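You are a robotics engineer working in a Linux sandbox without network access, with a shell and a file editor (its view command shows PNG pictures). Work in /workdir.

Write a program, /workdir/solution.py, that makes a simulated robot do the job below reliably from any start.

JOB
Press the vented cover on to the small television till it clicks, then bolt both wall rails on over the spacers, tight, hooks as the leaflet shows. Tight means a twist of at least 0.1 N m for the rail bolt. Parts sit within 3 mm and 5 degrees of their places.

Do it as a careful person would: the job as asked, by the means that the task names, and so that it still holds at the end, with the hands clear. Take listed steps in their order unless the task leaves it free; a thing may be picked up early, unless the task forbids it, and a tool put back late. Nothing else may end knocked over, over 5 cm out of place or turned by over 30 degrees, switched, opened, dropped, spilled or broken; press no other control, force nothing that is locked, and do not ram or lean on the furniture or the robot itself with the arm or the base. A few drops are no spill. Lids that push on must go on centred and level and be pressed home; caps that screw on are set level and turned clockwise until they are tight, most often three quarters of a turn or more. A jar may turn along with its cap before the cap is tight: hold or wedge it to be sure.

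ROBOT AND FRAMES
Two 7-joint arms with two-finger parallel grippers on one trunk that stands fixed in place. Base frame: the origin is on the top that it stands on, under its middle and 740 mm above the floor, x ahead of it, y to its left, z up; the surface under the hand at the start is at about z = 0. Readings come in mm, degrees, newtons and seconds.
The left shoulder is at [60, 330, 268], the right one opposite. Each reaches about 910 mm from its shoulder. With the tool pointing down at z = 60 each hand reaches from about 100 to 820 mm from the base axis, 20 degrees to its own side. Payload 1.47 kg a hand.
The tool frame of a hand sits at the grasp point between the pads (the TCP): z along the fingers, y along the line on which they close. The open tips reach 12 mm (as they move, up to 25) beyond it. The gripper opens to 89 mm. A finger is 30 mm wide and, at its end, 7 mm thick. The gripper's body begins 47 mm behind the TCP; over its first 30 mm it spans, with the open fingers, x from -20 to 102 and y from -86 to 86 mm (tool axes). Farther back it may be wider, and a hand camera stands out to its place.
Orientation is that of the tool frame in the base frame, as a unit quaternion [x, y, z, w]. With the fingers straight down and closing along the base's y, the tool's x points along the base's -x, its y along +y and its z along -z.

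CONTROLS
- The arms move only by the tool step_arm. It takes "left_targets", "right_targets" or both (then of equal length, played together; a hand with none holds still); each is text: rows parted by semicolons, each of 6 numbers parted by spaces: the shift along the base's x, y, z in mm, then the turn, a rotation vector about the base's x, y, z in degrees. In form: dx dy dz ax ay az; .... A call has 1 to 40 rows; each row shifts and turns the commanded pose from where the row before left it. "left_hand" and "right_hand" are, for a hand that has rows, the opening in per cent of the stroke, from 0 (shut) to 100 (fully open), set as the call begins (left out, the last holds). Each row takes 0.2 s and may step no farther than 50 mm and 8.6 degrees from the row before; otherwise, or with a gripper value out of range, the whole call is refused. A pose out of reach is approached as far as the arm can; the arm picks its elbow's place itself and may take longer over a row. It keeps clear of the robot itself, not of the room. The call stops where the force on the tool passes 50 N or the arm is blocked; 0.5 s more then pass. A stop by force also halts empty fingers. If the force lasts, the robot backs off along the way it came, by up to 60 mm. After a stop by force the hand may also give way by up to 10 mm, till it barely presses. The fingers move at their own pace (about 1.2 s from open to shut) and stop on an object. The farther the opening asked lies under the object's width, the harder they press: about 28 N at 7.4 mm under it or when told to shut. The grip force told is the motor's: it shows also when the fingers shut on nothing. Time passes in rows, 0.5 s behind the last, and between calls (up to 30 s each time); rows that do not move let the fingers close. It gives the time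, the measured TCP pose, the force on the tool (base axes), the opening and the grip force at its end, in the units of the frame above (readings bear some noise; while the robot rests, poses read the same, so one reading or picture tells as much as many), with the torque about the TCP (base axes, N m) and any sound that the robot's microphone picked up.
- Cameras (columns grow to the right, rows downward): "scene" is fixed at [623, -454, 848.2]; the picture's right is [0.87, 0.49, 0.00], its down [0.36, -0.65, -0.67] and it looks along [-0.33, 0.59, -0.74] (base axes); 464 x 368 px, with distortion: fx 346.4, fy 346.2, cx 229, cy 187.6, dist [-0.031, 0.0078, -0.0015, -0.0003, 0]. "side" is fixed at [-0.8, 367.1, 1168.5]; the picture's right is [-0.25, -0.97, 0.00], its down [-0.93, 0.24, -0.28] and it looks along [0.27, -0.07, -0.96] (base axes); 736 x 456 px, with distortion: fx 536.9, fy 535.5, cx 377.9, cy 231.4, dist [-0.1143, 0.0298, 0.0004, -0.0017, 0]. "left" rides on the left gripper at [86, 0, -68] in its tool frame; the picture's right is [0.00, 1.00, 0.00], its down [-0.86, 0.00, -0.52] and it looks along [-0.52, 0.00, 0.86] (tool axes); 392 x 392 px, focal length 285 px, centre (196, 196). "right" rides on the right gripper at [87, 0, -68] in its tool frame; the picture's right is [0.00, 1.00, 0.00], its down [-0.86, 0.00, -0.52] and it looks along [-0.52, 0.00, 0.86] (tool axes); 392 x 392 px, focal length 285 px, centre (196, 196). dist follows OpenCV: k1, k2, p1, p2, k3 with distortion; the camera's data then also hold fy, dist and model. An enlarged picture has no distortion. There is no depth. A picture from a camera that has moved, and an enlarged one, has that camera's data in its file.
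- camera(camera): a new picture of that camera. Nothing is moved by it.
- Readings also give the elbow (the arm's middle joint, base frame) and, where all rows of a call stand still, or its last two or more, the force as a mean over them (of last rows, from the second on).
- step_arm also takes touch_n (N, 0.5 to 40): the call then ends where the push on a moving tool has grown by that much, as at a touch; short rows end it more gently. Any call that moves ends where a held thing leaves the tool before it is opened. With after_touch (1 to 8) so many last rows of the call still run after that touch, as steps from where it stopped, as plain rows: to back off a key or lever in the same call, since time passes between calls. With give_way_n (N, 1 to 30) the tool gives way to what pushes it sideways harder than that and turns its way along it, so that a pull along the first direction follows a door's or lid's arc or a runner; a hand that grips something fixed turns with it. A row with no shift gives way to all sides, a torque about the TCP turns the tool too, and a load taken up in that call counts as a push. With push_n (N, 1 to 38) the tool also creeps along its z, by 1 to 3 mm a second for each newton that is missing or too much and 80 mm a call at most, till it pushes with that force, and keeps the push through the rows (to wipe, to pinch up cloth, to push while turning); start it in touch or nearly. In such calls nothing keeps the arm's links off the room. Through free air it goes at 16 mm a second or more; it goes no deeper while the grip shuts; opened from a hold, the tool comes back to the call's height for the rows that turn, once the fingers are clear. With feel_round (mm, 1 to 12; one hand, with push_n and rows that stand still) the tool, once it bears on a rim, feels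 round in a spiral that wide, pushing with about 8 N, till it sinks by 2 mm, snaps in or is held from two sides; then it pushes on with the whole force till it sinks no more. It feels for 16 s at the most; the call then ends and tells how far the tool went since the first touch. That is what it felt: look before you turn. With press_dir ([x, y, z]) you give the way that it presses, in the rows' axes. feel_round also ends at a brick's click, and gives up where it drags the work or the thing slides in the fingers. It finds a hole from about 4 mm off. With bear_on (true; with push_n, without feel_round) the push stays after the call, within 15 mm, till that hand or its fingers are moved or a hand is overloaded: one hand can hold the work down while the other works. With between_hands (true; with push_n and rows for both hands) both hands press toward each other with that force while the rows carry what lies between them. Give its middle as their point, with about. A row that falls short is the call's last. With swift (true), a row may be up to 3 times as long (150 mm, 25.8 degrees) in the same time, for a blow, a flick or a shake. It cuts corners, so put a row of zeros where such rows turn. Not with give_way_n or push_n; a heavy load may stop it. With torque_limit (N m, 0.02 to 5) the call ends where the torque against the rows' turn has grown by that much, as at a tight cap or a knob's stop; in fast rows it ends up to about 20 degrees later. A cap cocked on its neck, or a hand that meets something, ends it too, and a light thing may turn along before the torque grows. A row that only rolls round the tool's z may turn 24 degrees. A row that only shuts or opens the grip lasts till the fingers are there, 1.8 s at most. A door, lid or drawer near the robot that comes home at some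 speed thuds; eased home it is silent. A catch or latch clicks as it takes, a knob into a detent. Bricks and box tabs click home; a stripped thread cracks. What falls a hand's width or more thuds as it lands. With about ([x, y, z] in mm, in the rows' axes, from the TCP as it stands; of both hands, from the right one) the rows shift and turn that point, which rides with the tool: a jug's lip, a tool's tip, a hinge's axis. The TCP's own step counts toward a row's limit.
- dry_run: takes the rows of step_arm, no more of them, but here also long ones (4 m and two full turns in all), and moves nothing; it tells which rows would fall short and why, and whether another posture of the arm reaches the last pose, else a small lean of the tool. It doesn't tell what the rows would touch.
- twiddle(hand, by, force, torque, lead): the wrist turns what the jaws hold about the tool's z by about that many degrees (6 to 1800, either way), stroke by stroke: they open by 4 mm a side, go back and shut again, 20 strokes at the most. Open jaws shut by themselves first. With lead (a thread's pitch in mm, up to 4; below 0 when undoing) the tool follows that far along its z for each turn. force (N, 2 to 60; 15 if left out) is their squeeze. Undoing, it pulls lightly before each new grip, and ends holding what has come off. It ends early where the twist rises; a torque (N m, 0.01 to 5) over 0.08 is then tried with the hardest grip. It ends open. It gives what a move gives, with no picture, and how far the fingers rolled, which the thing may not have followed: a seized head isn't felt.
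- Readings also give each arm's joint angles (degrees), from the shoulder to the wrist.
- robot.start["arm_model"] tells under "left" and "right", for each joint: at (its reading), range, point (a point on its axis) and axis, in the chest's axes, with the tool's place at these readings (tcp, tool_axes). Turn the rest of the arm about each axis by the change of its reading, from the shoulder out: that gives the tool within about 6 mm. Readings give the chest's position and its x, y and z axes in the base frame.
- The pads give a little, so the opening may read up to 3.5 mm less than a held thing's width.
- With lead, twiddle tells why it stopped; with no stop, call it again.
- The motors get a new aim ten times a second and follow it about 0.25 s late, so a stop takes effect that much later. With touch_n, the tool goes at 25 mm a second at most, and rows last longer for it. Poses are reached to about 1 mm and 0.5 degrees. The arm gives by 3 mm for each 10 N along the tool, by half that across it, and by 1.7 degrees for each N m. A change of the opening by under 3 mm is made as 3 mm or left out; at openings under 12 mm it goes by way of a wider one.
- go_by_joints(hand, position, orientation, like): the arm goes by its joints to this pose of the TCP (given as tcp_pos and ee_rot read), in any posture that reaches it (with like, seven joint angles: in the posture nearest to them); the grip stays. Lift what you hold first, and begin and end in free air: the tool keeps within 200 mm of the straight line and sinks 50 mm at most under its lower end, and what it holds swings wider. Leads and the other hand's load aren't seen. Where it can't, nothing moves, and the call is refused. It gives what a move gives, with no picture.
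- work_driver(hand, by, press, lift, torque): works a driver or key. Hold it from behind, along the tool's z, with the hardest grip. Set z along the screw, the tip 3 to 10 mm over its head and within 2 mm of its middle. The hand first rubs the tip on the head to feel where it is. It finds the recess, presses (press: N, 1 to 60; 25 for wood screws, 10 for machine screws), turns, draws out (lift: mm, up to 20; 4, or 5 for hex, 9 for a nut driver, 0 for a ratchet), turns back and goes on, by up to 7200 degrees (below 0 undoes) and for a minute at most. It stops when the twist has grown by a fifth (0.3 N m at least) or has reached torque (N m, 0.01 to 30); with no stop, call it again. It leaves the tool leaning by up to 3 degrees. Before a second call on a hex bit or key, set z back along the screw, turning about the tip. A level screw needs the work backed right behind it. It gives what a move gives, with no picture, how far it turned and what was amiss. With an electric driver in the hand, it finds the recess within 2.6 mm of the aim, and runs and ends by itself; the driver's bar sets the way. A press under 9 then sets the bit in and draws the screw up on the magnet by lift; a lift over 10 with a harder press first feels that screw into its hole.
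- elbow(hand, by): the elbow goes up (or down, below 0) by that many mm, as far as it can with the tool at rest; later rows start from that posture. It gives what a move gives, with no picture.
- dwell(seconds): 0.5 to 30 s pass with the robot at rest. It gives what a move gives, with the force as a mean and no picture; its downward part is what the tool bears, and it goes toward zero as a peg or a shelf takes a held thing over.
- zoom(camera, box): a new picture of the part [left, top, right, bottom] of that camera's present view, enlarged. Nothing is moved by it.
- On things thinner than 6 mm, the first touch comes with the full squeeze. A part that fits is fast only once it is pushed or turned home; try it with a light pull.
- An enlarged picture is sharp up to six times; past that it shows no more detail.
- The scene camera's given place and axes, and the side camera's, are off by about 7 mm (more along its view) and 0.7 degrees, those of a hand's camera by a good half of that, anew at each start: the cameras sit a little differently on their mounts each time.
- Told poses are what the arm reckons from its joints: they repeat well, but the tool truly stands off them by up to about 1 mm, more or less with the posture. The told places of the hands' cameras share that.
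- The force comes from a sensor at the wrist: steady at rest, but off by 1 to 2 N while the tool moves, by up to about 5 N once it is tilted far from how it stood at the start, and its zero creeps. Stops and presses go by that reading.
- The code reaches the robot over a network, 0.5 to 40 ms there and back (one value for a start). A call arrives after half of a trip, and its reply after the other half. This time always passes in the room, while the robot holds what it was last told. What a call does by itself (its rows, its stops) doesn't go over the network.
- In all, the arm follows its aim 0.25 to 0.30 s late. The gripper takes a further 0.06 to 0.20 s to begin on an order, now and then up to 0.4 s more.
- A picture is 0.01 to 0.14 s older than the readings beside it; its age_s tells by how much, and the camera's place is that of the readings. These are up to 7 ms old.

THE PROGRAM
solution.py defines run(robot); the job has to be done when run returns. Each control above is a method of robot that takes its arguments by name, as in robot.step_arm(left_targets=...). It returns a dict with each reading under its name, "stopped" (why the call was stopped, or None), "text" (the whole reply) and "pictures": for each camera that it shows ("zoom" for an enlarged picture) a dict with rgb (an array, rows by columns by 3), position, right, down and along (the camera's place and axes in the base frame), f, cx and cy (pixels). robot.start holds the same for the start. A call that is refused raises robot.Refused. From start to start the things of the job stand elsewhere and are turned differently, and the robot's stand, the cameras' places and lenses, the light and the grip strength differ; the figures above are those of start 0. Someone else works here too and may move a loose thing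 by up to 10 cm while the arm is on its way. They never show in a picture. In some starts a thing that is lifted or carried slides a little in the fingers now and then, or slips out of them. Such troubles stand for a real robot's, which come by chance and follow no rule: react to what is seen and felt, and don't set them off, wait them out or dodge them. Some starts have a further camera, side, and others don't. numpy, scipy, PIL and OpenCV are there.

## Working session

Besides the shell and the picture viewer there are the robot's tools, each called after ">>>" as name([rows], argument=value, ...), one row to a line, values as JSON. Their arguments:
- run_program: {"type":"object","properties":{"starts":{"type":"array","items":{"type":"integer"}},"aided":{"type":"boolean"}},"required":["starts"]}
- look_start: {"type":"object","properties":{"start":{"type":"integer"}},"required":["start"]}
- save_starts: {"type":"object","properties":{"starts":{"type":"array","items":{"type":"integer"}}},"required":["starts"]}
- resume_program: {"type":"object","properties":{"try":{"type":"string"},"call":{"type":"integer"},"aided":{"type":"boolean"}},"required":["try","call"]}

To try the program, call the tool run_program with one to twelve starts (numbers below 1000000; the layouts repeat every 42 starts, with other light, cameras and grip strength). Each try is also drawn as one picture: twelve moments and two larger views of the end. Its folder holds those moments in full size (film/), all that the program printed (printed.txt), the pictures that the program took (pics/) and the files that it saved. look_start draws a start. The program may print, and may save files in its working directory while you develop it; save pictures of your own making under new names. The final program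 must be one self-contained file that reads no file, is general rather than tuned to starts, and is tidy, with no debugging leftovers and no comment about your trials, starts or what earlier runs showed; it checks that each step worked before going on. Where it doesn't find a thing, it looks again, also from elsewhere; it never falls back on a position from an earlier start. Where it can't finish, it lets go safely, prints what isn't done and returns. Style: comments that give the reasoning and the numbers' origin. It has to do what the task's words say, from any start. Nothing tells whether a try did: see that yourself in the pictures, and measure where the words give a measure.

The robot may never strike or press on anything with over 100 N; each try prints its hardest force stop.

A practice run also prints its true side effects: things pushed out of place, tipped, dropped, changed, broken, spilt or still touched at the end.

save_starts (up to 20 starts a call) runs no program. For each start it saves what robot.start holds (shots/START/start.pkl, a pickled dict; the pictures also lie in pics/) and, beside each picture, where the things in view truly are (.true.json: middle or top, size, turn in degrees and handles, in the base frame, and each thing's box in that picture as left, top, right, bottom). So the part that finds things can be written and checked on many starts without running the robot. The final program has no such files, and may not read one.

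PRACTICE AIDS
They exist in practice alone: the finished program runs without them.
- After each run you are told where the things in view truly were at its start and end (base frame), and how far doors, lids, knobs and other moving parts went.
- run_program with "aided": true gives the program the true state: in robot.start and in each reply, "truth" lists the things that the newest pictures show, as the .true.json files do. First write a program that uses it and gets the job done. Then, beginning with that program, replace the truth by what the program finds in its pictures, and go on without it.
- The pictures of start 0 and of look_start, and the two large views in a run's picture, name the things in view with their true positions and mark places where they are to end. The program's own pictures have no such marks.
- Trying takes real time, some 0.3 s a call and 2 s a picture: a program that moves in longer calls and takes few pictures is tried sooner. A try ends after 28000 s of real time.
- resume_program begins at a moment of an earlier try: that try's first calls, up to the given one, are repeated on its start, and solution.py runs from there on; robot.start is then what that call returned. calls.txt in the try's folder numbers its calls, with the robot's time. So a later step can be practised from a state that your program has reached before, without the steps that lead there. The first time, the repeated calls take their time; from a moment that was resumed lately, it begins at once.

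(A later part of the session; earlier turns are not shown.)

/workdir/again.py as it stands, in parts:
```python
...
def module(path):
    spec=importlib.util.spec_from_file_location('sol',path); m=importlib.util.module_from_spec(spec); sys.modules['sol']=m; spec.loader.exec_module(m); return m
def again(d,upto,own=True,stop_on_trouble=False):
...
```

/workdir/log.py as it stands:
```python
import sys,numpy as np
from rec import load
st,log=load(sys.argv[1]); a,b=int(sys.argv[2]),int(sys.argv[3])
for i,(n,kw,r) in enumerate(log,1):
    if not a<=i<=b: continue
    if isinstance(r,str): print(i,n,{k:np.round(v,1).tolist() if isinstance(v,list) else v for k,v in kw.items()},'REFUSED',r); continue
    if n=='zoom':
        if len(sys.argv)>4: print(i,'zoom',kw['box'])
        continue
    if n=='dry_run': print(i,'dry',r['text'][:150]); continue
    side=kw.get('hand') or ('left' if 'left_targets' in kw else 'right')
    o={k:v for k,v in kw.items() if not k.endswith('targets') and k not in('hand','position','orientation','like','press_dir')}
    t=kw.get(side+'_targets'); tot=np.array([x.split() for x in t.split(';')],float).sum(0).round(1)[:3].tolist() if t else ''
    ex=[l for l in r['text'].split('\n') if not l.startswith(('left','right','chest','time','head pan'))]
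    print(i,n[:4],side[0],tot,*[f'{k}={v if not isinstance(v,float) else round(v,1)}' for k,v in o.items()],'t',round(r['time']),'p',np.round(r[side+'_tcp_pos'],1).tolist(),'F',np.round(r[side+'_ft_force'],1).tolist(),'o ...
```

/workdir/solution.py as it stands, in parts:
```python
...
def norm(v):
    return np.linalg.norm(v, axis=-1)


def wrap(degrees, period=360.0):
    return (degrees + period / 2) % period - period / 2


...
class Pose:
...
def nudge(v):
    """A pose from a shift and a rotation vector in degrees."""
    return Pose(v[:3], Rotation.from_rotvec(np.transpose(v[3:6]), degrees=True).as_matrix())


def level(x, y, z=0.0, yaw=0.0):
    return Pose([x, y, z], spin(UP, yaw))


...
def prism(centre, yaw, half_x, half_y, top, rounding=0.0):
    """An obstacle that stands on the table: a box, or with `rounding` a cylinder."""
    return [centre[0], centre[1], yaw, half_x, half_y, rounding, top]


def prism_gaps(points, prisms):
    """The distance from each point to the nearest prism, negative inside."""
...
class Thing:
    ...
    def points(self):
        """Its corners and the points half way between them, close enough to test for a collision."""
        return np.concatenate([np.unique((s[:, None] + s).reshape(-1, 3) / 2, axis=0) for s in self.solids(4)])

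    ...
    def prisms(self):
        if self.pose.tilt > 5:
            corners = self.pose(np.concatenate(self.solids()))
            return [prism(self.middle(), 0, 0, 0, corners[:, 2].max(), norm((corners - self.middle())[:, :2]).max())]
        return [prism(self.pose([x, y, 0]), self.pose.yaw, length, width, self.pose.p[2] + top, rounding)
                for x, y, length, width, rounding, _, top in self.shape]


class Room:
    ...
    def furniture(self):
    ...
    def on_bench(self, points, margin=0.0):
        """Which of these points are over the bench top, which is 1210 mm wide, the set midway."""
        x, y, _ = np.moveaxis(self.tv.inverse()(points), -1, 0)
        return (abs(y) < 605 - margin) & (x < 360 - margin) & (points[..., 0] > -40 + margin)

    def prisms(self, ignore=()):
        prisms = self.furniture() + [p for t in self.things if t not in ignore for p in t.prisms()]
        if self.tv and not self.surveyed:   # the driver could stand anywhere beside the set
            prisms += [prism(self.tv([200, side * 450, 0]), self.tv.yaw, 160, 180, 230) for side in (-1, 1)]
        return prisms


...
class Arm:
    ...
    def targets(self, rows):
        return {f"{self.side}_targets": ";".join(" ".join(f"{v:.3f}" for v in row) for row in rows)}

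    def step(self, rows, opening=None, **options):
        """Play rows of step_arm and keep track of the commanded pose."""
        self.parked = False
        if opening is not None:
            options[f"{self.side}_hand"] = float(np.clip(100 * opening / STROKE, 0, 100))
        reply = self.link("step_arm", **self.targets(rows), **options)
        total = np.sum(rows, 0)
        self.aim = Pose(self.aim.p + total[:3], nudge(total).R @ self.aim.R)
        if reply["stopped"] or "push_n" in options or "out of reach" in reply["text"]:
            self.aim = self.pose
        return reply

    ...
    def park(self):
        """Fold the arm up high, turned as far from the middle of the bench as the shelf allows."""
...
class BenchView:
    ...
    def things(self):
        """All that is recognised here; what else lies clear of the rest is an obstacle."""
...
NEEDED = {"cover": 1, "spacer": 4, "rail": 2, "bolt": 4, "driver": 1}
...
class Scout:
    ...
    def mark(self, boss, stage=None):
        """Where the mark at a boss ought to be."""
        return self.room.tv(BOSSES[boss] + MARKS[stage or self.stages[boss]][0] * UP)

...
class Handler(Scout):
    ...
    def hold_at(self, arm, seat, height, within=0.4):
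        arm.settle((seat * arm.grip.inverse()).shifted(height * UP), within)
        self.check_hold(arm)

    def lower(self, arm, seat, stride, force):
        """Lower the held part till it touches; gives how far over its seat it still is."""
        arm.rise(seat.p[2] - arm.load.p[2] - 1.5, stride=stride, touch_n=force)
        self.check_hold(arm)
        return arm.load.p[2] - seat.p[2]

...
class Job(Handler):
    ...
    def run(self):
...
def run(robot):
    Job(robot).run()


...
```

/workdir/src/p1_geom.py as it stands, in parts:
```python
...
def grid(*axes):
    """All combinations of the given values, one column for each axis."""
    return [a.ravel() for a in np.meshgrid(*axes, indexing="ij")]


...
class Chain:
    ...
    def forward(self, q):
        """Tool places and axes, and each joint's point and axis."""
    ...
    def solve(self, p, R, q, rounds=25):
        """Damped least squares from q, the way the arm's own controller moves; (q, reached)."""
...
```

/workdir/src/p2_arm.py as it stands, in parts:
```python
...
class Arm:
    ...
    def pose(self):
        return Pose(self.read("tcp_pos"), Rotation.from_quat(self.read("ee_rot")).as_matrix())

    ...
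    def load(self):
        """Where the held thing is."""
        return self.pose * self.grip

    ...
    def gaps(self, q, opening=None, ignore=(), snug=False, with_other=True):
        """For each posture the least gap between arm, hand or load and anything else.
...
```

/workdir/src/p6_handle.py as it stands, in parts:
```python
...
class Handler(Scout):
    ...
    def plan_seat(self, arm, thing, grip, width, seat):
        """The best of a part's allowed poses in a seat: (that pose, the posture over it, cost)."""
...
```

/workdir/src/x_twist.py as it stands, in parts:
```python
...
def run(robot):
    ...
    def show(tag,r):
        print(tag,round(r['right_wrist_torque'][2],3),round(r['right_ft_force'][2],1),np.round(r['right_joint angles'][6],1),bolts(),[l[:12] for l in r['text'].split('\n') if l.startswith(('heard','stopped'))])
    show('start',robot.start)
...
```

```bash
cd /workdir && cat src/p7_job.py
```

```text
# -------------------------------------------------------------------------------------- the job

# Height of each part's underside in its place; a bolt first rests on its thread, 5 mm short of tight.
SEAT = {"cover": 36.5, "spacer": BOSS_TOP, "rail": 69.0, "bolt": 54.0}
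ATTEMPTS = 8


def hears(reply, *sounds):
    return any(line.startswith("heard") and sound in line for line in reply["text"].splitlines() for sound in sounds)


class Job(Handler):
    def seat(self, kind, *bosses):
        return self.room.tv * Pose(BOSSES[list(bosses)].mean(0) + SEAT[kind] * UP)

    def uncover(self, arm, boss):
        """Move the hand that is over a boss so that its camera can see the mark there."""
        eye = arm.camera().p - self.mark(boss)
        aside = norm(eye[:2])
        if aside < 45:      # a leaning hand has its camera right over what it holds
            arm.move(arm.aim.shifted(20 * np.cross(arm.aim.R[:, 1], UP)))
        elif self.stages[boss] == "rail" and eye[2] < 1.3 * aside:      # the hook is in the way
            arm.rise(1.3 * aside - eye[2])

    def sight(self, arm, boss, reach=6.0):
        """The level shift from where the mark at a boss ought to be to where this camera sees it.

        The arm's errors differ with its posture, so each place is measured from right over it.
        """
        place = self.find_mark(arm, boss, reach=reach)
        if place is None:
            raise Shifted("the television is not where it was")
        return place - self.mark(boss)

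    def fit_cover(self):
        seat = self.seat("cover", 0, 1, 2, 3)
        arm = self.fetch("cover", [seat])
        self.bring(arm, seat)
        self.hold_at(arm, seat, 14)
        height = self.lower(arm, seat, 2, 6)
        note("cover touch", round(height, 1))
        # Push fits take up to 24 N. If 35 do nothing, the cover rests on something: feel for its seat.
        snapped = any(hears(arm.press(force, **options), "snap", "click")
                      for force, options in ((10, {}), (30, {}), (35, {}), (8, {"feel_round": 4}), (35, {})))
        note("cover", round(arm.load.p[2] - seat.p[2], 1), snapped, arm.read("ft_force"))
        self.check_hold(arm)
        if not snapped:
            arm.rise(10, stride=3)      # the arm's give under that push
            arm.aim = arm.pose
            if not arm.rise(10, stride=1, touch_n=8)["stopped"]:    # it came along with a light pull
                raise Shifted("the cover did not snap on")
        arm.held.fitted = True
        self.let_go(arm, seat, arm.width + 14, 60)

    def fit_spacer(self, boss):
        arm = self.fetch("spacer", [self.seat("spacer", boss)])
        seat = self.bring(arm, self.seat("spacer", boss))
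        # Its well in the cover is 4.5 mm deep. Fingers that land first would feel like the rim.
        if arm.fingertips() - arm.load.p[2] < 4:
            self.set_down(arm)
            raise Trouble("the spacer had slid too far up the fingers")
        self.uncover(arm, boss)
        seat = seat.shifted(self.sight(arm, boss))
        self.hold_at(arm, seat, 12)
        height = self.lower(arm, seat, 1, 3)
        note("spacer touch", round(height, 1))
        if height > 2.7:    # on the rim
            arm.press(6, feel_round=3)
            self.check_hold(arm)
            note("spacer felt", round(arm.load.p[2] - seat.p[2], 1))
            if arm.load.p[2] - seat.p[2] > 2.7:
                raise Trouble("the spacer does not go into its well")
        thing, width, thing.fitted = arm.held, arm.width, True
        tool = self.let_go(arm, seat, 26, 40)
        top = self.find_mark(arm, boss, "spacer")
        if top is None or norm((top - seat.p)[:2]) > 2.2:   # one that stands 4.5 mm high shows 2.7 mm off
            self.close_on(arm, thing, tool, width, 26)
            raise Shifted("the spacer does not sit in its well")
        self.stages[boss] = "spacer"
        # Pressing and feeling can shift the set a little; the four spacers tell where it now is.
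        self.tops[boss] = self.room.tv.inverse()(top)
        if all(stage == "spacer" for stage in self.stages):
            self.room.tv = self.room.tv * match(BOSSES, self.tops)

    def fit_rail(self, *bosses):
        seat = self.seat("rail", *bosses)
        arm = self.fetch("rail", [seat])
        self.bring(arm, seat)
        # Held 45 mm aside, the rail leaves the spacer under the camera in view.
        aside = seat.R[:, 1] * (45 + abs(arm.grip.p[1])) * np.sign(seat.inverse()(arm.base)[1])
        self.hold_at(arm, seat.shifted(aside), OVER_SEAT["rail"], within=2)
        aim = seat.shifted(self.sight(arm, min(bosses, key=lambda b: norm(self.mark(b) - arm.camera().p))))
        self.hold_at(arm, aim, OVER_SEAT["rail"], within=2)
        self.hold_at(arm, aim, 14)
        thing, width, opening = arm.held, arm.width, max(arm.width + 8, 16)
        for _ in range(4):
            height = self.lower(arm, aim, 1, 3)
            note("rail touch", round(height, 1))
            thing.fitted = True
            tool = self.let_go(arm, seat, opening, 90)
            error = self.rail_error(arm, bosses)
            # The bolts will pull the rail into line, but along it their slots leave 3 mm of play.
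            note("rail error", error and (error.p[:2].round(1), round(error.yaw, 2)))
            if error and abs(error.p[0]) < 1.4 and abs(error.p[1]) + abs(error.R[1, 0]) * 50 < 1.1:
                for boss in bosses:
                    self.stages[boss] = "rail"
                return
            arm.move(tool.shifted(20 * UP))
            self.close_on(arm, thing, tool, width, opening)
            if error is None:
                raise Shifted("the rail's slots are not over the spacers")
            aim = level(*arm.load.p[:2], seat.p[2], arm.load.yaw) * error.inverse()
            arm.rise(4, stride=2)
            self.hold_at(arm, aim, 4, within=0.25)
        raise Trouble("the rail does not stay in its place")

    def rail_error(self, arm, bosses):
        """A rail's pose as counted from the bores of its two spacers, or None where they do not show."""
        offsets = []
        for boss in bosses:
            place = Pose(self.mark(boss, "rail"), self.room.tv.R)
            found = find_slot(arm.look(place.p, 36), place)
            if not found:
                return None
            offsets.append(np.subtract(*found) @ place.R)
        ends = BOSSES[list(bosses)] * [1, 0, 0]
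        return match(ends, ends + offsets)

    def fit_bolt(self, boss):
        arm = self.fetch("bolt", [self.seat("bolt", boss)])
        seat = self.bring(arm, self.seat("bolt", boss))
        place = Pose(self.mark(boss), self.room.tv.R)
        self.uncover(arm, boss)
        found = find_slot(arm.look(place.p, 36), place)
        if not found:
            raise Shifted("the slot for the bolt is not where it was")
        slot, bore = found
        seat = seat.shifted(bore - place.p)
        # The slot is only 1 mm wider than the bolt: go in at its middle and draw the rail into line.
        self.hold_at(arm, seat.shifted(0.7 * ((slot - bore) @ place.R[:, 1]) * place.R[:, 1]), 21)
        height = self.lower(arm, seat, 1, 2.5)
        note("bolt touch", round(height, 1), (bore - place.p)[:2].round(1))
        # The spacer stops it at 15, the rail's floor at 17. Under 11 it is in the bore, and only the
        # fingers have landed: it drops once let go.
        if 11 < height < 16:
            self.hold_at(arm, seat, height + 0.5, within=0.3)
            height = self.lower(arm, seat, 1, 2.5)
            note("bolt touch 2", round(height, 1))
        if height > 11:
            arm.press(4, feel_round=3)
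            self.check_hold(arm)
            note("bolt felt", round(arm.load.p[2] - seat.p[2], 1))
            if arm.load.p[2] - seat.p[2] > 11:
                raise Trouble("the bolt does not go into its hole")
        # Opened by 3 mm, the fingers are still 1 mm clear of the rail's walls.
        arm.held.fitted = True
        self.let_go(arm, seat, 14, 40)
        head = self.find_mark(arm, boss, "bolt")
        if head is None:
            raise Trouble("the bolt is not in its hole")
        self.stages[boss] = "bolt"

    def tighten(self, boss):
        heads = [self.room.tv * Pose(place + MARKS["bolt"][0] * UP) for place in BOSSES]
        arm = self.fetch("driver", heads)
        head = self.bring(arm, heads[boss])
        head = head.shifted(self.sight(arm, boss, reach=12))
        self.hold_at(arm, head, 6, within=0.7)
        # The driver's clutch clicks when the bolt is tight. Its bit is then 2.7 mm in the head.
        reply = self.link("work_driver", hand=arm.side, by=3600, press=12, lift=4)
        arm.aim = arm.pose
        tool, depth = arm.pose, MARKS["tight"][0] - arm.load.p[2]
        note("drive", round(head.tilt, 1), round(depth, 1), (arm.load.p - head.p)[:2].round(1), arm.read("wrist_torque"), [l for l in reply["text"].split("\n") if l.startswith(("heard", "stopped"))])
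        arm.move(arm.aim * level(0, 0, -7), stride=0.7)     # eased out: a jerk can drag the set along
        arm.rise(OVER_SEAT["driver"], stride=10)
        arm.aim = arm.pose
        self.measure_grip(arm)      # the driver may have slid in the fingers on its way down
        depth = max(depth, MARKS["tight"][0] - (tool * arm.grip).p[2])
        if "twist has grown" not in reply["text"] or depth < 0.5:
            raise Trouble("the bolt was not driven home")
        self.stages[boss] = "tight"

    def put_driver_back(self):
        for arm in self.arms:
            if arm.held:
                self.set_down(arm)

    def persist(self, step, *arguments):
        """Try a step till it works, with a fresh look or a fresh grip after each failure."""
        reason = None
        for attempt in range(ATTEMPTS):
            try:
                return step(*arguments)
            except Trouble as trouble:
                if isinstance(trouble, Missing) and isinstance(reason, Missing):
                    raise
                reason = trouble
                note("TROUBLE", step.__name__, arguments, trouble)
                peek(None)
            with suppress(Trouble):
                self.back_off()
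            with suppress(Trouble):
                if isinstance(reason, Shifted):
                    self.find_tv_again()
                for arm in self.arms:
                    if arm.held and attempt % 3 == 2:
                        self.set_down(arm)
        raise reason

    def back_off(self):
        """Draw the hands up from the work."""
        for arm in self.arms:
            lowest = arm.load.p[2] if arm.held else arm.fingertips()
            if lowest < 110:
                arm.rise(8, stride=2)
                arm.rise(110 - lowest, stride=15)
                arm.aim = arm.pose
            self.check_hold(arm)

    def prepare(self):
        for arm in self.arms:       # clear of the driver and the leaflet, wherever they are
            arm.rise(max(1.0, 330 - arm.pose.p[2]))
        self.find_tv()
        for arm in self.arms:
            self.calibrate(arm)
        self.survey(NEEDED)
        self.room.surveyed = True

    def run(self):
        steps = [("find the television and the parts", self.prepare), ("press the cover on", self.fit_cover)]
        steps += [(f"set spacer {i + 1}", self.fit_spacer, i) for i in range(4)]
        steps += [("lay the left rail", self.fit_rail, 2, 3), ("lay the right rail", self.fit_rail, 0, 1)]
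        steps += [(f"put in bolt {i + 1}", self.fit_bolt, i) for i in range(4)]
        steps += [(f"tighten bolt {i + 1}", self.tighten, i) for i in range(4)]
        steps += [("put the driver back", self.put_driver_back)]
        try:
            while steps:
                self.persist(*steps[0][1:])
                steps.pop(0)
            print("Done: the cover is on and both rails are bolted tight.")
        except Trouble as trouble:
            print(f"Stopped, as {trouble}. Not done:", ", ".join(name for name, *_ in steps))
        for arm in self.arms:
            if arm.held:
                with suppress(Trouble):
                    self.set_down(arm)
            with suppress(Trouble):
                arm.park()


def run(robot):
    Job(robot).run()
```

```bash
cd /workdir && cat runs/037_start277/notes.txt | cut -c1-260 | head -60; cat /tmp/hook.py; cat replay.py 2>/dev/null | head -60; python3 log.py runs/037_start277 55 80
```

```text
25 cal right 32 0.13 err [4.083, -1.288, 3.829, -0.211, 0.482, 0.463] tv [300.15, -140.45, 0.0, -0.17]
40 cal left 24 0.1 err [0.914, 0.831, 1.613, -0.234, 0.502, 0.419] tv [300.14, -139.88, 0.0, -0.14]
45 survey left [505. 265. 425.] {'cover': 1, 'spacer': 4, 'rail': 0, 'bolt': 0, 'driver': 1, 'bolt block': 0, 'other': 1}
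51 survey right [ 354. -636.  425.] {'cover': 1, 'spacer': 4, 'rail': 2, 'bolt': 4, 'driver': 1, 'bolt block': 1, 'other': 1}
55 bore 0.0 0.95
55 measure cover 0.95 [-0.3 -0.7  0. ]
58 bore 0.0 0.69
58 measure cover 0.69 [ 0.1 -0.4  0. ]
65 grip cover left 70.1 [-0.1 -0.2  0.3] 0
67 in hand cover 1 [0.  0.4 1.3] 0.3 0.62
67 peek cover off(tool) [ 0.4 -0.1 -0.4] tilt 0 0.3 yaw 0
67 TROUBLE fit_cover () the left arm has no free way
67 truth [('l spacer', [404.0, 398.0, 7.0], 7.0, 0), ('l spacer', [362.0, 335.0, 7.0], -15.0, 0), ('l spacer', [424.0, 220.0, 7.0], -119.0, 0), ('l spacer', [397.0, 142.0, 7.0], 156.0, 0), ('all rail', [69.0, -595.0, 13.0], -72.0, 0), ('all rail', [285.0, -473
67 TROUBLE fit_cover () the left arm has no free way
67 truth [('l spacer', [404.0, 398.0, 7.0], 7.0, 0), ('l spacer', [362.0, 335.0, 7.0], -15.0, 0), ('l spacer', [424.0, 220.0, 7.0], -119.0, 0), ('l spacer', [397.0, 142.0, 7.0], 156.0, 0), ('all rail', [69.0, -595.0, 13.0], -72.0, 0), ('all rail', [285.0, -473
67 TROUBLE fit_cover () the left arm has no free way
67 truth [('l spacer', [404.0, 398.0, 7.0], 7.0, 0), ('l spacer', [362.0, 335.0, 7.0], -15.0, 0), ('l spacer', [424.0, 220.0, 7.0], -119.0, 0), ('l spacer', [397.0, 142.0, 7.0], 156.0, 0), ('all rail', [69.0, -595.0, 13.0], -72.0, 0), ('all rail', [285.0, -473
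69 in hand cover 1 [0.  0.3 1.3] 0.3 0.63
69 peek cover off(tool) [0.  0.2 0.4] tilt 0 0.1 yaw 0
76 bore 0.0 0.96
76 measure cover 0.96 [-0.1 -0.5  0. ]
79 bore 0.0 0.67
79 measure cover 0.67 [ 0.2 -0.4  0. ]
86 grip cover left 70.1 [-0.1 -0.1 -0.6] 0
88 in hand cover 1 [0.  0.3 1.5] 0.3 0.57
88 peek cover off(tool) [ 0.3 -0.5 -0.1] tilt 0 0.2 yaw 0
88 TROUBLE fit_cover () the left arm has no free way
88 truth [('l spacer', [404.0, 398.0, 7.0], 7.0, 0), ('l spacer', [362.0, 335.0, 7.0], -15.0, 0), ('l spacer', [424.0, 220.0, 7.0], -119.0, 0), ('l spacer', [397.0, 142.0, 7.0], 156.0, 0), ('all rail', [69.0, -595.0, 13.0], -72.0, 0), ('all rail', [285.0, -473
88 TROUBLE fit_cover () the left arm has no free way
88 truth [('l spacer', [404.0, 398.0, 7.0], 7.0, 0), ('l spacer', [362.0, 335.0, 7.0], -15.0, 0), ('l spacer', [424.0, 220.0, 7.0], -119.0, 0), ('l spacer', [397.0, 142.0, 7.0], 156.0, 0), ('all rail', [69.0, -595.0, 13.0], -72.0, 0), ('all rail', [285.0, -473
88 TROUBLE fit_cover () the left arm has no free way
88 truth [('l spacer', [404.0, 398.0, 7.0], 7.0, 0), ('l spacer', [362.0, 335.0, 7.0], -15.0, 0), ('l spacer', [424.0, 220.0, 7.0], -119.0, 0), ('l spacer', [397.0, 142.0, 7.0], 156.0, 0), ('all rail', [69.0, -595.0, 13.0], -72.0, 0), ('all rail', [285.0, -473
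90 in hand cover 1 [0.  0.4 1.5] 0.3 0.55
90 peek cover off(tool) [ 0.5 -0.6 -0.3] tilt 0 0.1 yaw 0
97 bore 0.0 0.95
97 measure cover 0.95 [-0.4 -1.2  0. ]
100 bore 0.0 0.69
100 measure cover 0.69 [0.2 0.1 0. ]
103 grip cover left 70.1 [ 0.9 -0.2 -0.1] 0
105 in hand cover 1 [0.  0.4 1.2] 0.4 0.44
105 peek cover off(tool) [ 0.8 -0.3 -0.4] tilt 0 0.1 yaw 0
105 TROUBLE fit_cover () the left arm has no free way
105 truth [('l spacer', [404.0, 398.0, 7.0], 7.0, 0), ('l spacer', [362.0, 335.0, 7.0], -15.0, 0), ('l spacer', [424.0, 220.0, 7.0], -119.0, 0), ('l spacer', [397.0, 142.0, 7.0], 156.0, 0), ('all rail', [69.0, -595.0, 13.0], -72.0, 0), ('all rail', [285.0, -47
105 TROUBLE fit_cover () the left arm has no free way
105 truth [('l spacer', [404.0, 398.0, 7.0], 7.0, 0), ('l spacer', [362.0, 335.0, 7.0], -15.0, 0), ('l spacer', [424.0, 220.0, 7.0], -119.0, 0), ('l spacer', [397.0, 142.0, 7.0], 156.0, 0), ('all rail', [69.0, -595.0, 13.0], -72.0, 0), ('all rail', [285.0, -47
107 in hand cover 1 [0.  0.3 1.2] 0.3 0.44
107 peek cover off(tool) [ 0.9 -0.3 -0.4] tilt 0 0.1 yaw 0
"""hook / label features in every picture of aided runs, with the true pose"""
import sys,pickle,re; sys.path.insert(0,'/workdir')
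import numpy as np,cv2,again as A
from dataclasses import replace
from rec import load,shots
from scans import scans
m=A.module('solution.py')
def allshots(d):
    st,log=load(d); errs={}; first=0
    for l in open(d+'/notes.txt'):
        w=l.split()
        if w[1]=='cal':
            a,b=re.findall(r'\[.*?\]',l); errs[w[2]]=np.array(eval(a)); tv=eval(b); first=int(w[0])
    if len(errs)<2: return
    room=m.Room(); room.tv=m.level(tv[0],tv[1],0,tv[3])
    for n,side,shot,rd,raw in shots(log,st,m,errs):
        if n<=first: continue
        box=log[n-1][1]['box']
        if box[2]-box[0]<190: continue
        T=log[n-1][2].get('truth',[]); T=T['things'] if isinstance(T,dict) else T
        yield n,shot,room,T,rd[side+'_finger_force']>3
def go(d):
    out=[]
    for n,shot,room,T,holding in allshots(d):
        v=None
        for t in T:
            if t['name'] not in('short wall rail','vented cover') or t['tilt']>3: continue
            v=v or m.BenchView(shot,room)
            z=t['centre'][2]-(13 if 'rail' in t['name'] else 19.5)
            if z>3 and not (holding and z>85): continue
            pose=m.level(*t['centre'][:2],z,t['yaw']+90)
            if 'rail' in t['name']:
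                th=m.Thing('rail',pose)
                if z<3:
                    if not shot.shows(th.middle()): continue
                    pose,ag=v.refine(th,6)
                    if ag<0.6: continue
                for flip in (0,180):
                    p=pose*m.level(0,0,0,flip)
                    if not shot.shows(p([90,0,26]),5) or shot.is_behind_finger(p([90,0,26])): continue
                    P=m.level(90,0,26)
                    img=v.logs.mean(-1); 
                    g,_=shot.plan(p*P,26,1.0,np.dstack([img,v.strange,img]).astype(np.float32))
                    fl,_=shot.plan(p*m.level(74,0,2),26,1.0,np.dstack([img,v.strange,img]).astype(np.float32))
                    rgb,_=shot.plan(p*P,26,1.0)
                    out.append(dict(run=d,n=n,kind='rail',true=flip==0,held=z>3,g=g[...,:2],fl=fl[...,:2],rgb=np.nan_to_num(rgb).clip(0,255).astype(np.uint8),eye=p.inverse()(shot.camera.p)))
            else:
                L=[v.lightness(pose*m.level(0,0,0,y),-56,23,8) for y in(0,90,180,270)]
                out.append(dict(run=d,n=n,kind='cover',L=L,held=z>3,eye=pose.inverse()(shot.camera.p)))
    return out
if __name__=='__main__':
    from multiprocessing import Pool
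    with Pool(2) as p: R=p.map(go,sys.argv[1:],1)
    pickle.dump([r for o in R for r in o],open('/tmp/hook.pkl','wb'))
"""offline helpers: rebuild calibration, panoramas from a recorded run"""
import re,sys,glob
import solution as S
from solution import *
from rec import *
def calib(d):
    errs={};tv=None
    for l in open(d+'/notes.txt'):
        m=re.search(r'cal (\w+) .*? err (.*) tv (.*)',l)
        if m: errs[m[1]]=np.array(eval(m[2])); tv=level(*eval(m[3]))
    return errs,tv
def stitch(q):
    t=[s.rgb.astype(np.float32) for s in q]
    t[1]*=t[0][:,-2:].sum()/t[1][:,:2].sum(); t[3]*=t[2][:,-2:].sum()/t[3][:,:2].sum()
    a,b=np.hstack(t[:2]),np.hstack(t[2:]); b*=a[-2:].sum()/b[:2].sum()
    return replace(q[0],rgb=np.vstack([a,b]))
def allshots(d):
    st,log=load(d); errs,tv=calib(d)
    errs={s:errs.get(s,np.zeros(6)) for s in('left','right')}
    return st,log,tv,list(shots(log,st,S,errs))
def panos(d):
    st,log,tv,SS=allshots(d)
    return tv,[(i,side,stitch([x[2] for x in SS[k:k+4]])) for k,(i,side,shot,rd,raw) in enumerate(SS) if log[i-1][1]['box']==[0,0,196,196]]
56 dry every row is in reach
57 step l [0.1, -1.5, -110.0] left_hand=94.6 t 75 p [246.0, 215.7, 83.7] F [-0.3, -0.1, 0.1] o 84.0
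59 step l [0.1, -0.4, 0.0] t 76 p [245.6, 214.8, 83.5] F [-0.1, 0.1, 0.0] o 84.0
60 step l [0.4, 0.1, -0.1] t 77 p [246.7, 214.3, 83.5] F [0.1, 0.3, 0.2] o 84.0
61 step l [-0.3, 0.3, -0.1] t 78 p [246.1, 215.7, 83.5] F [0.0, 0.2, -0.3] o 84.0
62 step l [0.0, -0.3, -0.0] t 79 p [245.7, 214.7, 83.4] F [0.1, 0.2, 0.0] o 84.0
63 step l [0.2, 0.1, 0.0] t 80 p [245.7, 214.8, 83.3] F [0.2, 0.1, 0.1] o 84.0
64 step l [0.0, 0.0, -40.0] touch_n=7 t 83 p [246.1, 215.1, 42.9] F [0.0, 0.2, 0.1] o 84.0
65 step l [0.0, 0.0, 0.0] left_hand=0.0 t 85 p [246.2, 215.1, 43.1] F [0.7, 0.0, 0.0] o 70.1
66 step l [0.0, 0.0, 150.0] t 86 p [246.1, 215.8, 193.2] F [0.4, 0.1, -1.0] o 70.1
68 go_b l  t 88 p [245.7, 215.1, 193.0] F [0.4, 0.2, -1.0] o 70.1
70 step l [0.0, 0.0, -135.0] t 90 p [245.7, 214.6, 57.9] F [0.2, 0.1, -1.0] o 70.1
71 step l [0.0, 0.0, -16.3] touch_n=2.5 t 94 p [246.8, 215.6, 43.3] F [0.6, 0.2, -0.8] o 70.1 stopped in row 17 (left hand): the force on the tool changed by as much as was asked; the commanded pose now l
72 step l [0.0, 0.0, 0.0] left_hand=92.5 t 95 p [246.6, 215.5, 43.1] F [0.3, 0.1, -0.2] o 82.3
73 step l [0.0, 0.0, 60.0] t 97 p [246.2, 214.9, 103.2] F [0.3, 0.1, 0.1] o 82.3
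74 go_b l  t 98 p [246.4, 215.1, 193.5] F [0.4, 0.0, -0.2] o 82.3
77 dry every row is in reach
78 step l [0.2, 0.5, -110.0] left_hand=94.6 t 101 p [246.6, 215.4, 83.1] F [0.3, 0.1, 0.1] o 85.2
80 step l [0.2, -0.4, 0.0] t 102 p [246.7, 215.4, 83.2] F [0.5, 0.0, 0.0] o 85.2
```

```bash
cd /workdir && cat again.py; ls *.py; cat rec.py | head -50
```

```text
"""replays a recorded run through the Job offline: job=again(dir, upto_call[, module])"""
import importlib.util,sys,numpy as np,cv2
from rec import load
class End(BaseException): pass
class Refused(Exception): pass
class Fake:
    Refused=Refused
    def __init__(s,d,upto): s.start,s.log=load(d); s.n=0; s.upto=upto
    def __getattr__(s,name):
        def call(**kw):
            if s.n>=min(s.upto,len(s.log)): raise End()
            n,k,r=s.log[s.n]; s.n+=1
            if n!=name: print('DIVERGED at',s.n,n,name); raise End()
            if isinstance(r,str): raise Refused(r)
            r=dict(r); r['pictures']={c:dict(p,rgb=cv2.imdecode(p['rgb'],1)) for c,p in r.get('pictures',{}).items()}
            return r
        return call
def module(path):
    spec=importlib.util.spec_from_file_location('sol',path); m=importlib.util.module_from_spec(spec); sys.modules['sol']=m; spec.loader.exec_module(m); return m
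def again(d,upto,own=True,stop_on_trouble=False):
    m=module(d+'/solution.py' if own else 'solution.py'); m.peek=lambda a:None
    f=Fake(d,upto); job=m.Job(f)
    def note(*a):
        m.LOG.append((f.n,*a))
        if stop_on_trouble and f.n>=upto and str(a[0]).startswith('TROUBLE'): raise End()
    m.note=note
    try: job.run()
    except End: pass
    return m,job
again.py
fin.py
inhand.py
kin.py
lib0.py
log.py
mont.py
pano.py
railstat.py
rec.py
replay.py
scans.py
showlog.py
solution.py
sub.py
summ.py
surv.py
truths.py
vis.py
import pickle,cv2,numpy as np,sys
def load(d):
    start,log=pickle.load(open(d+'/rec.pkl','rb'))
    return start,log
def pic(reply):
    p=dict(reply['pictures']['zoom']); p['rgb']=cv2.imdecode(p['rgb'],1); return p
if __name__=='__main__':
    # rec.py dir cols scale [from to step | list]
    from mont import mont
    st,log=load(sys.argv[1]); ims=[]
    sel=eval(sys.argv[4]) if len(sys.argv)>4 else range(1,len(log)+1)
    for i,(n,kw,r) in enumerate(log,1):
        if n=='zoom' and i in sel:
            im=pic(r)['rgb'][...,::-1].copy(); cv2.putText(im,f"{i} {kw['camera'][0]}",(3,14),0,0.5,(0,255,255),1); ims.append(im)
    print(len(ims)); mont(ims,'v/a.png',int(sys.argv[2]),float(sys.argv[3]))
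def shots(log,start=None,S=None,errs=None):
    """yields (call no, side, Shot, readings, raw picture)"""
    rd=dict(start or {})
    for i,(n,kw,r) in enumerate(log,1):
        if isinstance(r,str): continue
        rd.update(r)
        if n=='zoom':
            d=pic(r);side=kw['camera']
            u,_,vt=np.linalg.svd(np.array([d['right'],d['down'],d['along']]).T@S.CAMERA_AXES.T)
            tool=S.Pose(rd[side+'_tcp_pos'],u@vt)
            cam=tool*S.Pose(S.CAMERA_PLACE,S.CAMERA_AXES)
            if errs: cam=cam*S.nudge(errs[side])
            yield i,side,S.Shot(d['rgb'].astype(np.float32),d['f'],np.array([d['cx'],d['cy']])-.5,tool,cam,rd[side+'_opening']),dict(rd),d
```

```bash
cd /workdir && cat > /tmp/r277.py <<'E'
import sys; sys.path.insert(0,'/workdir')
import numpy as np, again as A
np.set_printoptions(precision=1,suppress=True,linewidth=200)
m,job=A.again('runs/037_start277',67,stop_on_trouble=True)
arm=job.arms[1]
print(arm.held.kind, arm.q, arm.pose.p, 'other',arm.other.q,arm.other.pose.p, arm.other.parked)
seat=job.seat('cover',0,1,2,3)
s,q,c=job.plan_seat(arm,arm.held,arm.grip,arm.width,seat)
print('goal',q,c,arm.chain.pose(q).p, arm.chain.low, arm.chain.high)
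print('gaps ends',arm.gaps(np.array([arm.q,q])), arm.gaps(np.array([arm.q,q]),with_other=False))
L=np.linspace(arm.q,q,21)
print(arm.gaps(L)); 
for x in L: print(arm.chain.pose(x).p, arm.chain.pose(x).yaw)
for t in job.room.things: print(t.kind,t.pose.p)
import pickle
E
python3 /tmp/r277.py
```

```text
cover [  9.  -56.9  19.5 163.1  17.2  73.1 115.4] [246.1 215.8 193.2] other [-74.6 -37.5  -0.2 112.4  -0.2 105.1   0.3] [ 124.7 -571.1  449.6] True
goal [ 62.4  17.2  -0.  111.   -0.   51.8 152.3] 0.09235410530220589 [ 305.1 -139.7  134.6] [-175.  -75. -175.   -3. -175.  -95. -175.] [175. 118. 175. 181. 175. 178. 175.]
gaps ends [19.2 36.5] [19.2 36.5]
[ 19.2  10.7   1.9   6.9   6.9  -3.7 -14.1 -17.  -18.3  -4.2   4.8 -11.3  -9.3   1.4  20.8  26.7  37.6  53.   62.6  50.   36.5]
[245.9 215.5 193. ] 100.62833959444775
[251.7 200.8 200.7] 99.41583512078519
[257.6 185.9 207.7] 98.3172306461102
[263.6 170.6 213.8] 97.32927255724248
[269.7 155.  219. ] 96.44750883570478
[275.7 138.9 223.1] 95.6663194306572
[281.7 122.5 226.2] 94.97897226870033
[287.5 105.6 228. ] 94.37770778282969
[293.1  88.3 228.7] 93.85385231339038
[298.3  70.5 228. ] 93.39795769610463
[303.   52.3 226. ] 92.99996118425142
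[307.2  33.7 222.7] 92.64935701548086
[310.7  14.8 218.1] 92.33536889488234
[313.5  -4.4 212. ] 92.04711180387649
[315.4 -23.8 204.7] 91.77373206989863
[316.4 -43.3 196. ] 91.50451653970023
[316.4 -62.9 186.1] 91.22896476910967
[315.3 -82.4 174.9] 90.93682198509464
[ 313.1 -101.8  162.5] 90.61807471055342
[ 309.7 -120.9  149.1] 90.2629148787722
[ 305.1 -139.7  134.6] 89.86168157452445
cover [241.2 214.    0. ]
driver [291.1 107.1   6. ]
tool block [291.1 107.1   0. ]
other [505.3 228.6   0. ]
spacer [423.4 220.1   0. ]
spacer [398.7 140.8   0. ]
spacer [405.  399.5   0. ]
spacer [361.9 335.8   0. ]
rail [ 284.2 -471.7    0. ]
rail [  65.9 -593.1    0. ]
bolt block [ 258.6 -564.7    0. ]
bolt [ 460.5 -572.     0. ]
bolt [ 209.2 -645.2   -0. ]
bolt [ 274.3 -411.6    0. ]
bolt [  95.6 -424.6    0. ]
```

```bash
cd /workdir && cat >> /tmp/r277.py <<'E'
print('----')
goal=q
ends = np.array([arm.q, goal])
tcp, axes, _, _ = arm.chain.forward(ends)
end, rise, pull = m.grid([0, 1], [50, 120, 220], [0, 0.3, -0.4])
raised = tcp[end] + rise[:, None] * m.UP + pull[:, None] * (arm.base - tcp[end]) * [1, 1, 0]
near, ok = arm.chain.solve(raised, axes[end], ends[end])
for e,r,p,n,o in zip(end,rise,pull,near,ok):
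    print(e,r,p,n,o,arm.gaps(n[None]), arm.gaps(np.linspace(ends[e],n,20)).min())
E
python3 /tmp/r277.py | sed -n '/----/,$p'
```

```text
----
0 50 0.0 [  7.7 -57.4  17.1 155.3  14.7  81.4 115.5] True [9.3] 9.257407
0 50 0.3 [ 31.2 -71.    0.  160.9   0.2  90.9 131.9] False [-43.7] -43.655907
0 50 -0.4 [  3.4 -36.6  23.3 144.1  14.7  70.9 118.2] True [14.6] -19.239561
0 120 0.0 [  6.2 -55.2  14.7 143.   12.2  91.3 115.6] True [-0.5] -0.48475045
0 120 0.3 [  8.4 -68.8  10.  147.8   9.7 100.7 114.5] True [-65.6] -65.64427
0 120 -0.4 [  2.9 -37.1  20.9 133.2  12.7  82.4 118.7] True [50.1] -17.012665
0 220 0.0 [  4.7 -48.2  12.6 123.    9.9 104.4 116.3] True [42.9] 10.445423
0 220 0.3 [  6.8 -58.8   8.3 127.1   7.8 111.4 114.6] True [8.4] -18.173101
0 220 -0.4 [  1.9 -32.9  18.9 114.1  10.4  97.4 119.9] True [113.] -4.501856
1 50 0.0 [ 62.4  13.6  -0.  107.2  -0.   59.2 152.3] True [47.6] 36.484337
1 50 0.3 [ 62.4 -16.   -0.  141.   -0.   55.  152.3] True [0.6] 0.5907726
1 50 -0.4 [ 62.4  72.5  -0.   11.    0.   95.1 152.3] False [-7.1] -7.145767
1 120 0.0 [ 62.4  10.6  -0.   99.5  -0.   69.9 152.3] True [24.4] 24.389954
1 120 0.3 [ 62.4 -20.1  -0.  132.6  -0.   67.4 152.3] True [0.6] 0.5911007
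1 120 -0.4 [ 62.4  66.9  -0.   11.    0.  100.  152.3] False [15.9] 15.853012
1 220 0.0 [ 62.4  10.9  -0.   82.7  -0.   86.4 152.3] True [26.4] 20.640247
1 220 0.3 [ 62.4 -20.6  -0.  116.7  -0.   83.9 152.3] True [58.] 36.484337
1 220 -0.4 [ 62.4  59.5  -0.1  11.    0.  106.2 152.3] False [48.8] 36.484337
```

```bash
cd /workdir && cp -r src src_bak_0910 && python3 - <<'E'
import json,glob,pickle
f=sorted(glob.glob('shots/0/pics/*.true.json')); print(f)
T=json.load(open(f[0])); T=T['things'] if isinstance(T,dict) else T
for t in T: print({k:v for k,v in t.items() if k!='box'})
E
cat truths.py | head -30; ls shots | wc -l
```

```text
['shots/0/pics/000_left.true.json', 'shots/0/pics/000_right.true.json', 'shots/0/pics/000_scene.true.json', 'shots/0/pics/000_side.true.json']
{'name': 'rail spacer', 'centre': [448.0, 501.0, 7.0], 'size': [16.0, 16.0, 14.0], 'yaw': 147.0, 'tilt': 0, 'foot_top_z': [0.0, 14.0]}
{'name': 'rail spacer', 'centre': [109.0, 399.0, 7.0], 'size': [16.0, 16.0, 14.0], 'yaw': 117.0, 'tilt': 0, 'foot_top_z': [0.0, 14.0]}
{'name': 'rail spacer', 'centre': [419.0, 715.0, 7.0], 'size': [16.0, 16.0, 14.0], 'yaw': -97.0, 'tilt': 0, 'foot_top_z': [0.0, 14.0]}
{'name': 'rail spacer', 'centre': [370.0, 727.0, 7.0], 'size': [16.0, 16.0, 14.0], 'yaw': -1.0, 'tilt': 0, 'foot_top_z': [0.0, 14.0]}
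{'name': 'short wall rail', 'centre': [330.0, -80.0, 13.0], 'size': [34.0, 200.0, 26.0], 'yaw': -88.0, 'tilt': 0, 'foot_top_z': [0.0, 26.0]}
{'name': 'short wall rail', 'centre': [283.0, -153.0, 13.0], 'size': [34.0, 200.0, 26.0], 'yaw': -103.0, 'tilt': 0, 'foot_top_z': [0.0, 26.0]}
{'name': 'vented cover', 'centre': [309.0, 559.0, 19.0], 'size': [170.0, 160.0, 39.0], 'yaw': 98.0, 'tilt': 0, 'foot_top_z': [0.0, 39.0]}
{'name': 'rail bolt', 'centre': [227.0, -310.0, 13.0], 'size': [11.0, 11.0, 26.0], 'yaw': 180.0, 'tilt': 0, 'foot_top_z': [0.0, 26.0]}
{'name': 'rail bolt', 'centre': [169.0, 4.0, 13.0], 'size': [11.0, 11.0, 26.0], 'yaw': 62.0, 'tilt': 0, 'foot_top_z': [0.0, 26.0]}
{'name': 'rail bolt', 'centre': [477.0, -190.0, 13.0], 'size': [11.0, 11.0, 26.0], 'yaw': 119.0, 'tilt': 0, 'foot_top_z': [0.0, 26.0]}
{'name': 'rail bolt', 'centre': [152.0, -133.0, 13.0], 'size': [11.0, 11.0, 26.0], 'yaw': 131.0, 'tilt': 0, 'foot_top_z': [0.0, 26.0]}
{'name': 'electric cross screwdriver', 'centre': [620.0, -105.0, 159.0], 'size': [42.0, 42.0, 134.0], 'yaw': -119.0, 'tilt': 0, 'foot_top_z': [92.0, 226.0]}
{'name': 'small television', 'centre': [357.0, 210.0, 33.0], 'size': [440.0, 276.0, 45.0], 'yaw': -90.0, 'tilt': 0, 'foot_top_z': [10.0, 55.0]}
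{'name': 'cross screwdriver', 'centre': [544.0, 583.0, 15.0], 'size': [204.0, 34.0, 31.0], 'yaw': -82.0, 'tilt': 0, 'foot_top_z': [0.0, 31.0], 'handles': [[536.0, 639.0, 15.0]]}
{'name': 'leaflet', 'centre': [631.0, 210.0, 133.0], 'size': [420.0, 193.0, 265.0], 'yaw': -90.0, 'tilt': 0, 'foot_top_z': [0.0, 265.0]}
{'name': 'tool block', 'centre': [621.0, -106.0, 35.0], 'size': [105.0, 70.0, 70.0], 'yaw': -119.0, 'tilt': 0, 'foot_top_z': [0.0, 70.0]}
import json,glob,numpy as np
KIND={'rail spacer':'spacer','rail bolt':'bolt','short wall rail':'rail','vented cover':'cover','electric cross screwdriver':'driver'}
def truths(s):
    out=[]
    for k in {s%42,s%42+42,s%42+84}:
      for f in glob.glob(f'/workdir/shots/{k}/pics/*.true.json'):
        for t in json.load(open(f))['things']:
            if t['name'] in KIND and not any(o[0]==KIND[t['name']] and np.hypot(*(o[1]-t['centre'][:2]))<5 for o in out): out.append((KIND[t['name']],np.array(t['centre'][:2]),t['yaw']))
    return out
48
```

```bash
cd /workdir && cat > plansim.py <<'E'
"""offline, kinematics only: runs the Job's planning on (shuffled) layouts. plansim.py first last jitter"""
import sys,pickle,json,glob,time,numpy as np,again as A
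from scipy.spatial.transform import Rotation
m=A.module('solution.py'); m.peek=lambda a:None
KIND={'rail spacer':'spacer','rail bolt':'bolt','short wall rail':'rail','vented cover':'cover','electric cross screwdriver':'driver'}
def layout(s):
    out=[]
    for f in glob.glob(f'shots/{s}/pics/*.true.json'):
        for t in json.load(open(f))['things']:
            if not any(o['name']==t['name'] and np.hypot(*(np.subtract(o['centre'],t['centre'])[:2]))<5 for o in out): out.append(t)
    return out
class Refused(Exception): pass
class Fake:
    Refused=Refused
    def __init__(s,start): s.start=start; s.job=None; s.short=0
    def out(s,side,q,text=''):
        p=s.chain[side].pose(q)
        return {side+'_tcp_pos':p.p,side+'_ee_rot':Rotation.from_matrix(p.R).as_quat(),side+'_joint angles':q,'stopped':None,'text':text}
    def go_by_joints(s,hand,position,orientation,like): return s.out(hand,np.array(like))
    def dry_run(s,**k): return {'text':'','stopped':None}
    def work_driver(s,hand,**k):
        r=s.step_arm(**{hand+'_targets':'0 0 -13.7 0 0 0'}); r['text']='twist has grown'; return r
    def step_arm(s,**k):
        side='left' if 'left_targets' in k else 'right'; arm=s.arm[side]; q=arm.q; aim=arm.aim; text='heard: snap'
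        rows=np.array([[float(v) for v in r.split()] for r in k[side+'_targets'].split(';')])
        for row in rows:
            if not row.any(): continue
            aim=m.Pose(aim.p+row[:3],m.nudge(row).R@aim.R)
            q2,ok=arm.chain.solve(aim.p[None],aim.R[None],q); q=q2[0]
        if m.norm(arm.chain.pose(q).p-aim.p)>2: text+=' out of reach'; s.short+=1
        r=s.out(side,q,text)
        if side+'_hand' in k:
            o=k[side+'_hand']*m.STROKE/100; r[side+'_opening']=o if o>0 else s.width
        return r
class Sim(m.Job):
    def scan(s,*a,**k): pass
    def measure(s,*a): return True
    def measure_grip(s,*a,**k): pass
    def sight(s,*a,**k): return np.zeros(3)
    def find_mark(s,arm,boss,stage=None,reach=0): return s.mark(boss,stage)
    def rail_error(s,*a): return m.level(0,0)
    def find_tv_again(s): pass
    def find_lost(s,k): pass
    def sheathe(s,arm,home): s.hold_at(arm,home,70); s.lower(arm,home,4,5); return home
    def close_on(s,arm,thing,tool,width,opening): s.link.robot.width=width; super().close_on(arm,thing,tool,width,opening)
    def prepare(s):
        for arm in s.arms: arm.rise(max(1.0,330-arm.pose.p[2]))
        for arm in s.arms: arm.park()
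m.Arm.picture=m.Arm.panorama=lambda *a:None
m.Arm.look=lambda s,t,w:t
m.find_slot=lambda t,p:(p.p,p.p)
def scene(seed,jitter):
    s=seed%42; rng=np.random.default_rng(seed)
    start=pickle.load(open(f'shots/{s}/start.pkl','rb')); f=Fake(start); job=Sim(f)
    f.arm={a.side:a for a in job.arms}; f.chain={a.side:a.chain for a in job.arms}
    L=layout(s); tv=[t for t in L if t['name']=='small television'][0]['centre']
    room=job.room; room.tv=m.level(tv[0]-7,tv[1]); room.surveyed=True
    def put(kind,x,y,yaw):
        t=m.Thing(kind,m.level(x,y,6*(kind=='driver'),yaw)); room.things.append(t)
        if kind=='driver': room.things.append(m.Thing('tool block',t.pose*m.level(0,0,-6)))
        return t
    def free(t,others):
        pts=np.concatenate([s for s in [t.pose(t.points())]]); pts=pts*[1,1,0]+[0,0,1]
        if t.kind=='driver': pts=np.r_[pts,t.pose(m.Thing('tool block',t.pose).points())*[1,1,0]+[0,0,1]]
        P=room.furniture()+[p for o in others for p in o.prisms()]
        cols=[m.prism(a.base,0,0,0,200,62) for a in job.arms]
        return m.prism_gaps(pts,P+cols).min()>15 and room.on_bench(pts,20).all() and all(m.prism_gaps(o.pose(o.points())*[1,1,0]+[0,0,1],t.prisms()).min()>15 for o in others)
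    for t in L:
        x,y,_=t['centre']
        if t['name'] in KIND: put(KIND[t['name']],x,y,(m.wrap(t['yaw'],90) if 'electric' in t['name'] else t['yaw'])+90)
        elif t['name']=='cross screwdriver': room.things.append(m.Thing('other',m.level(x,y,0,t['yaw']),[(0,0,102,17,0,0,32)]))
    for kind,n in m.NEEDED.items():
        while sum(t.kind==kind for t in room.things)<n:
            t=m.Thing(kind,m.level(rng.uniform(50,550),tv[1]+rng.uniform(-550,550),6*(kind=='driver'),rng.uniform(-180,180)))
            if free(t,room.things): put(kind,*t.pose.p[:2],t.pose.yaw)
    for t in list(room.things):
        if t.kind in KIND.values() and rng.random()<jitter:
            mine=[t]+[b for b in room.things if b.kind=='tool block' and t.kind=='driver']; old=t.pose
            for _ in range(30):
                a=rng.uniform(0,6.28); t.pose=m.level(*(old.p+rng.uniform(20,100)*np.array([np.cos(a),np.sin(a),0])),old.yaw+(rng.uniform(-180,180) if t.kind!='driver' else rng.uniform(-20,20)))
                if free(t,[o for o in room.things if o not in mine]):
                    for b in mine[1:]: b.pose=t.pose*m.level(0,0,-6)
                    break
            else: t.pose=old
    return job
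def one(arg):
    import io,contextlib
    seed,jitter=arg; job=scene(seed,jitter); T=[]
    m.note=lambda *a: T.append(f'{a[1]}{list(a[2])} {a[3]}') if a[0]=='TROUBLE' else None
    b=io.StringIO(); t0=time.process_time()
    with contextlib.redirect_stdout(b): job.run()
    ok=b.getvalue().startswith('Done')
    if T or not ok or job.link.robot.short:
        print(seed,'ok' if ok else 'FAIL',f'short {job.link.robot.short}',{k:T.count(k) for k in T},flush=True)
    return ok,time.process_time()-t0
if __name__=='__main__':
    from multiprocessing import Pool
    with Pool(2) as p: R=p.map(one,[(s,float(sys.argv[3])) for s in range(int(sys.argv[1]),int(sys.argv[2])+1)],1)
    print(sum(r[0] for r in R),'of',len(R),'cpu',round(np.mean([r[1] for r in R]),1),round(max(r[1] for r in R),1))
E
export OMP_NUM_THREADS=1 OPENBLAS_NUM_THREADS=1; time python3 plansim.py 0 41 0
```

```text
0 ok short 0 {'fit_spacer[3] a spacer had first to be moved to a free spot': 1}
6 ok short 0 {'fit_spacer[3] a spacer had first to be moved to a free spot': 1}
23 ok short 0 {'fit_spacer[3] a spacer had first to be moved to a free spot': 1, 'fit_bolt[3] a bolt had first to be moved to a free spot': 1}
40 ok short 0 {'fit_bolt[3] a bolt had first to be moved to a free spot': 1}multiprocessing.pool.RemoteTraceback: 
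"""
Traceback (most recent call last):
  File "/workdir/plansim.py", line 88, in one
    seed,jitter=arg; job=scene(seed,jitter); T=[]
                         ~~~~~^^^^^^^^^^^^^
  File "/workdir/plansim.py", line 56, in scene
    L=layout(s); tv=[t for t in L if t['name']=='small television'][0]['centre']
                    ~~~~~~~~~~~~~~~~~~~~~~~~~~~~~~~~~~~~~~~~~~~~~~~^^^
IndexError: list index out of range
"""

The above exception was the direct cause of the following exception:

Traceback (most recent call last):
  File "/workdir/plansim.py", line 98, in <module>
    with Pool(2) as p: R=p.map(one,[(s,float(sys.argv[3])) for s in range(int(sys.argv[1]),int(sys.argv[2])+1)],1)
                         ~~~~~^^^^^^^^^^^^^^^^^^^^^^^^^^^^^^^^^^^^^^^^^^^^^^^^^^^^^^^^^^^^^^^^^^^^^^^^^^^^^^^^^^^^
IndexError: list index out of range

real	1m22.848s
user	2m39.125s
sys	0m0.431s
```

```bash
cd /workdir && python3 - <<'E'
import json,glob,pickle,numpy as np
def layout(s):
    out=[]
    for f in glob.glob(f'shots/{s}/pics/*.true.json'):
        for t in json.load(open(f))['things']:
            if not any(o['name']==t['name'] and np.hypot(*(np.subtract(o['centre'],t['centre'])[:2]))<5 for o in out): out.append(t)
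    return out
for s in range(42):
    L=layout(s); n=[t['name'] for t in L]
    if 'small television' not in n or len(n)<16: print(s,len(n),'small television' in n,[t['centre'] for t in L if t['name']=='leaflet'])
E
head -c 2500 runs/037_start277/printed.txt | tail -c 600; ls runs/037_start277
```

```text
1 15 True [[631.0, 210.0, 133.0]]
3 12 True [[631.0, -190.0, 133.0]]
4 16 False [[631.0, 210.0, 133.0]]
5 16 False [[631.0, 210.0, 133.0]]
8 16 False [[627.0, 123.0, 133.0]]
12 13 True [[631.0, 110.0, 133.0]]
16 16 False [[631.0, 110.0, 133.0]]
19 16 False [[631.0, 110.0, 133.0]]
20 13 True [[631.0, 10.0, 133.0]]
21 16 False [[631.0, 210.0, 133.0]]
22 16 False [[631.0, 210.0, 133.0]]
25 12 True [[581.0, -140.0, 133.0]]
31 15 True [[631.0, 210.0, 133.0]]
33 15 True [[628.0, -218.0, 133.0]]
34 13 True [[631.0, 110.0, 133.0]]
36 14 True [[631.0, -190.0, 133.0]]
37 13 True [[631.0, 210.0, 133.0]]
38 14 True [[627.0, -189.0, 133.0]]
 way
88 TROUBLE fit_cover () the left arm has no free way
88 TROUBLE fit_cover () the left arm has no free way
88 TROUBLE fit_cover () the left arm has no free way
105 TROUBLE fit_cover () the left arm has no free way
105 TROUBLE fit_cover () the left arm has no free way
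Stopped, as the left arm has no free way. Not done: press the cover on, set spacer 1, set spacer 2, set spacer 3, set spacer 4, lay the left rail, lay the right rail, put in bolt 1, put in bolt 2, put in bolt 3, put in bolt 4, tighten bolt 1, tighten bolt 2, tighten bolt 3, tighten bolt 4, put the driver back
calls 113 cpu 18
calls.txt
film
film.png
notes.txt
pics
printed.txt
rec.pkl
solution.py
```

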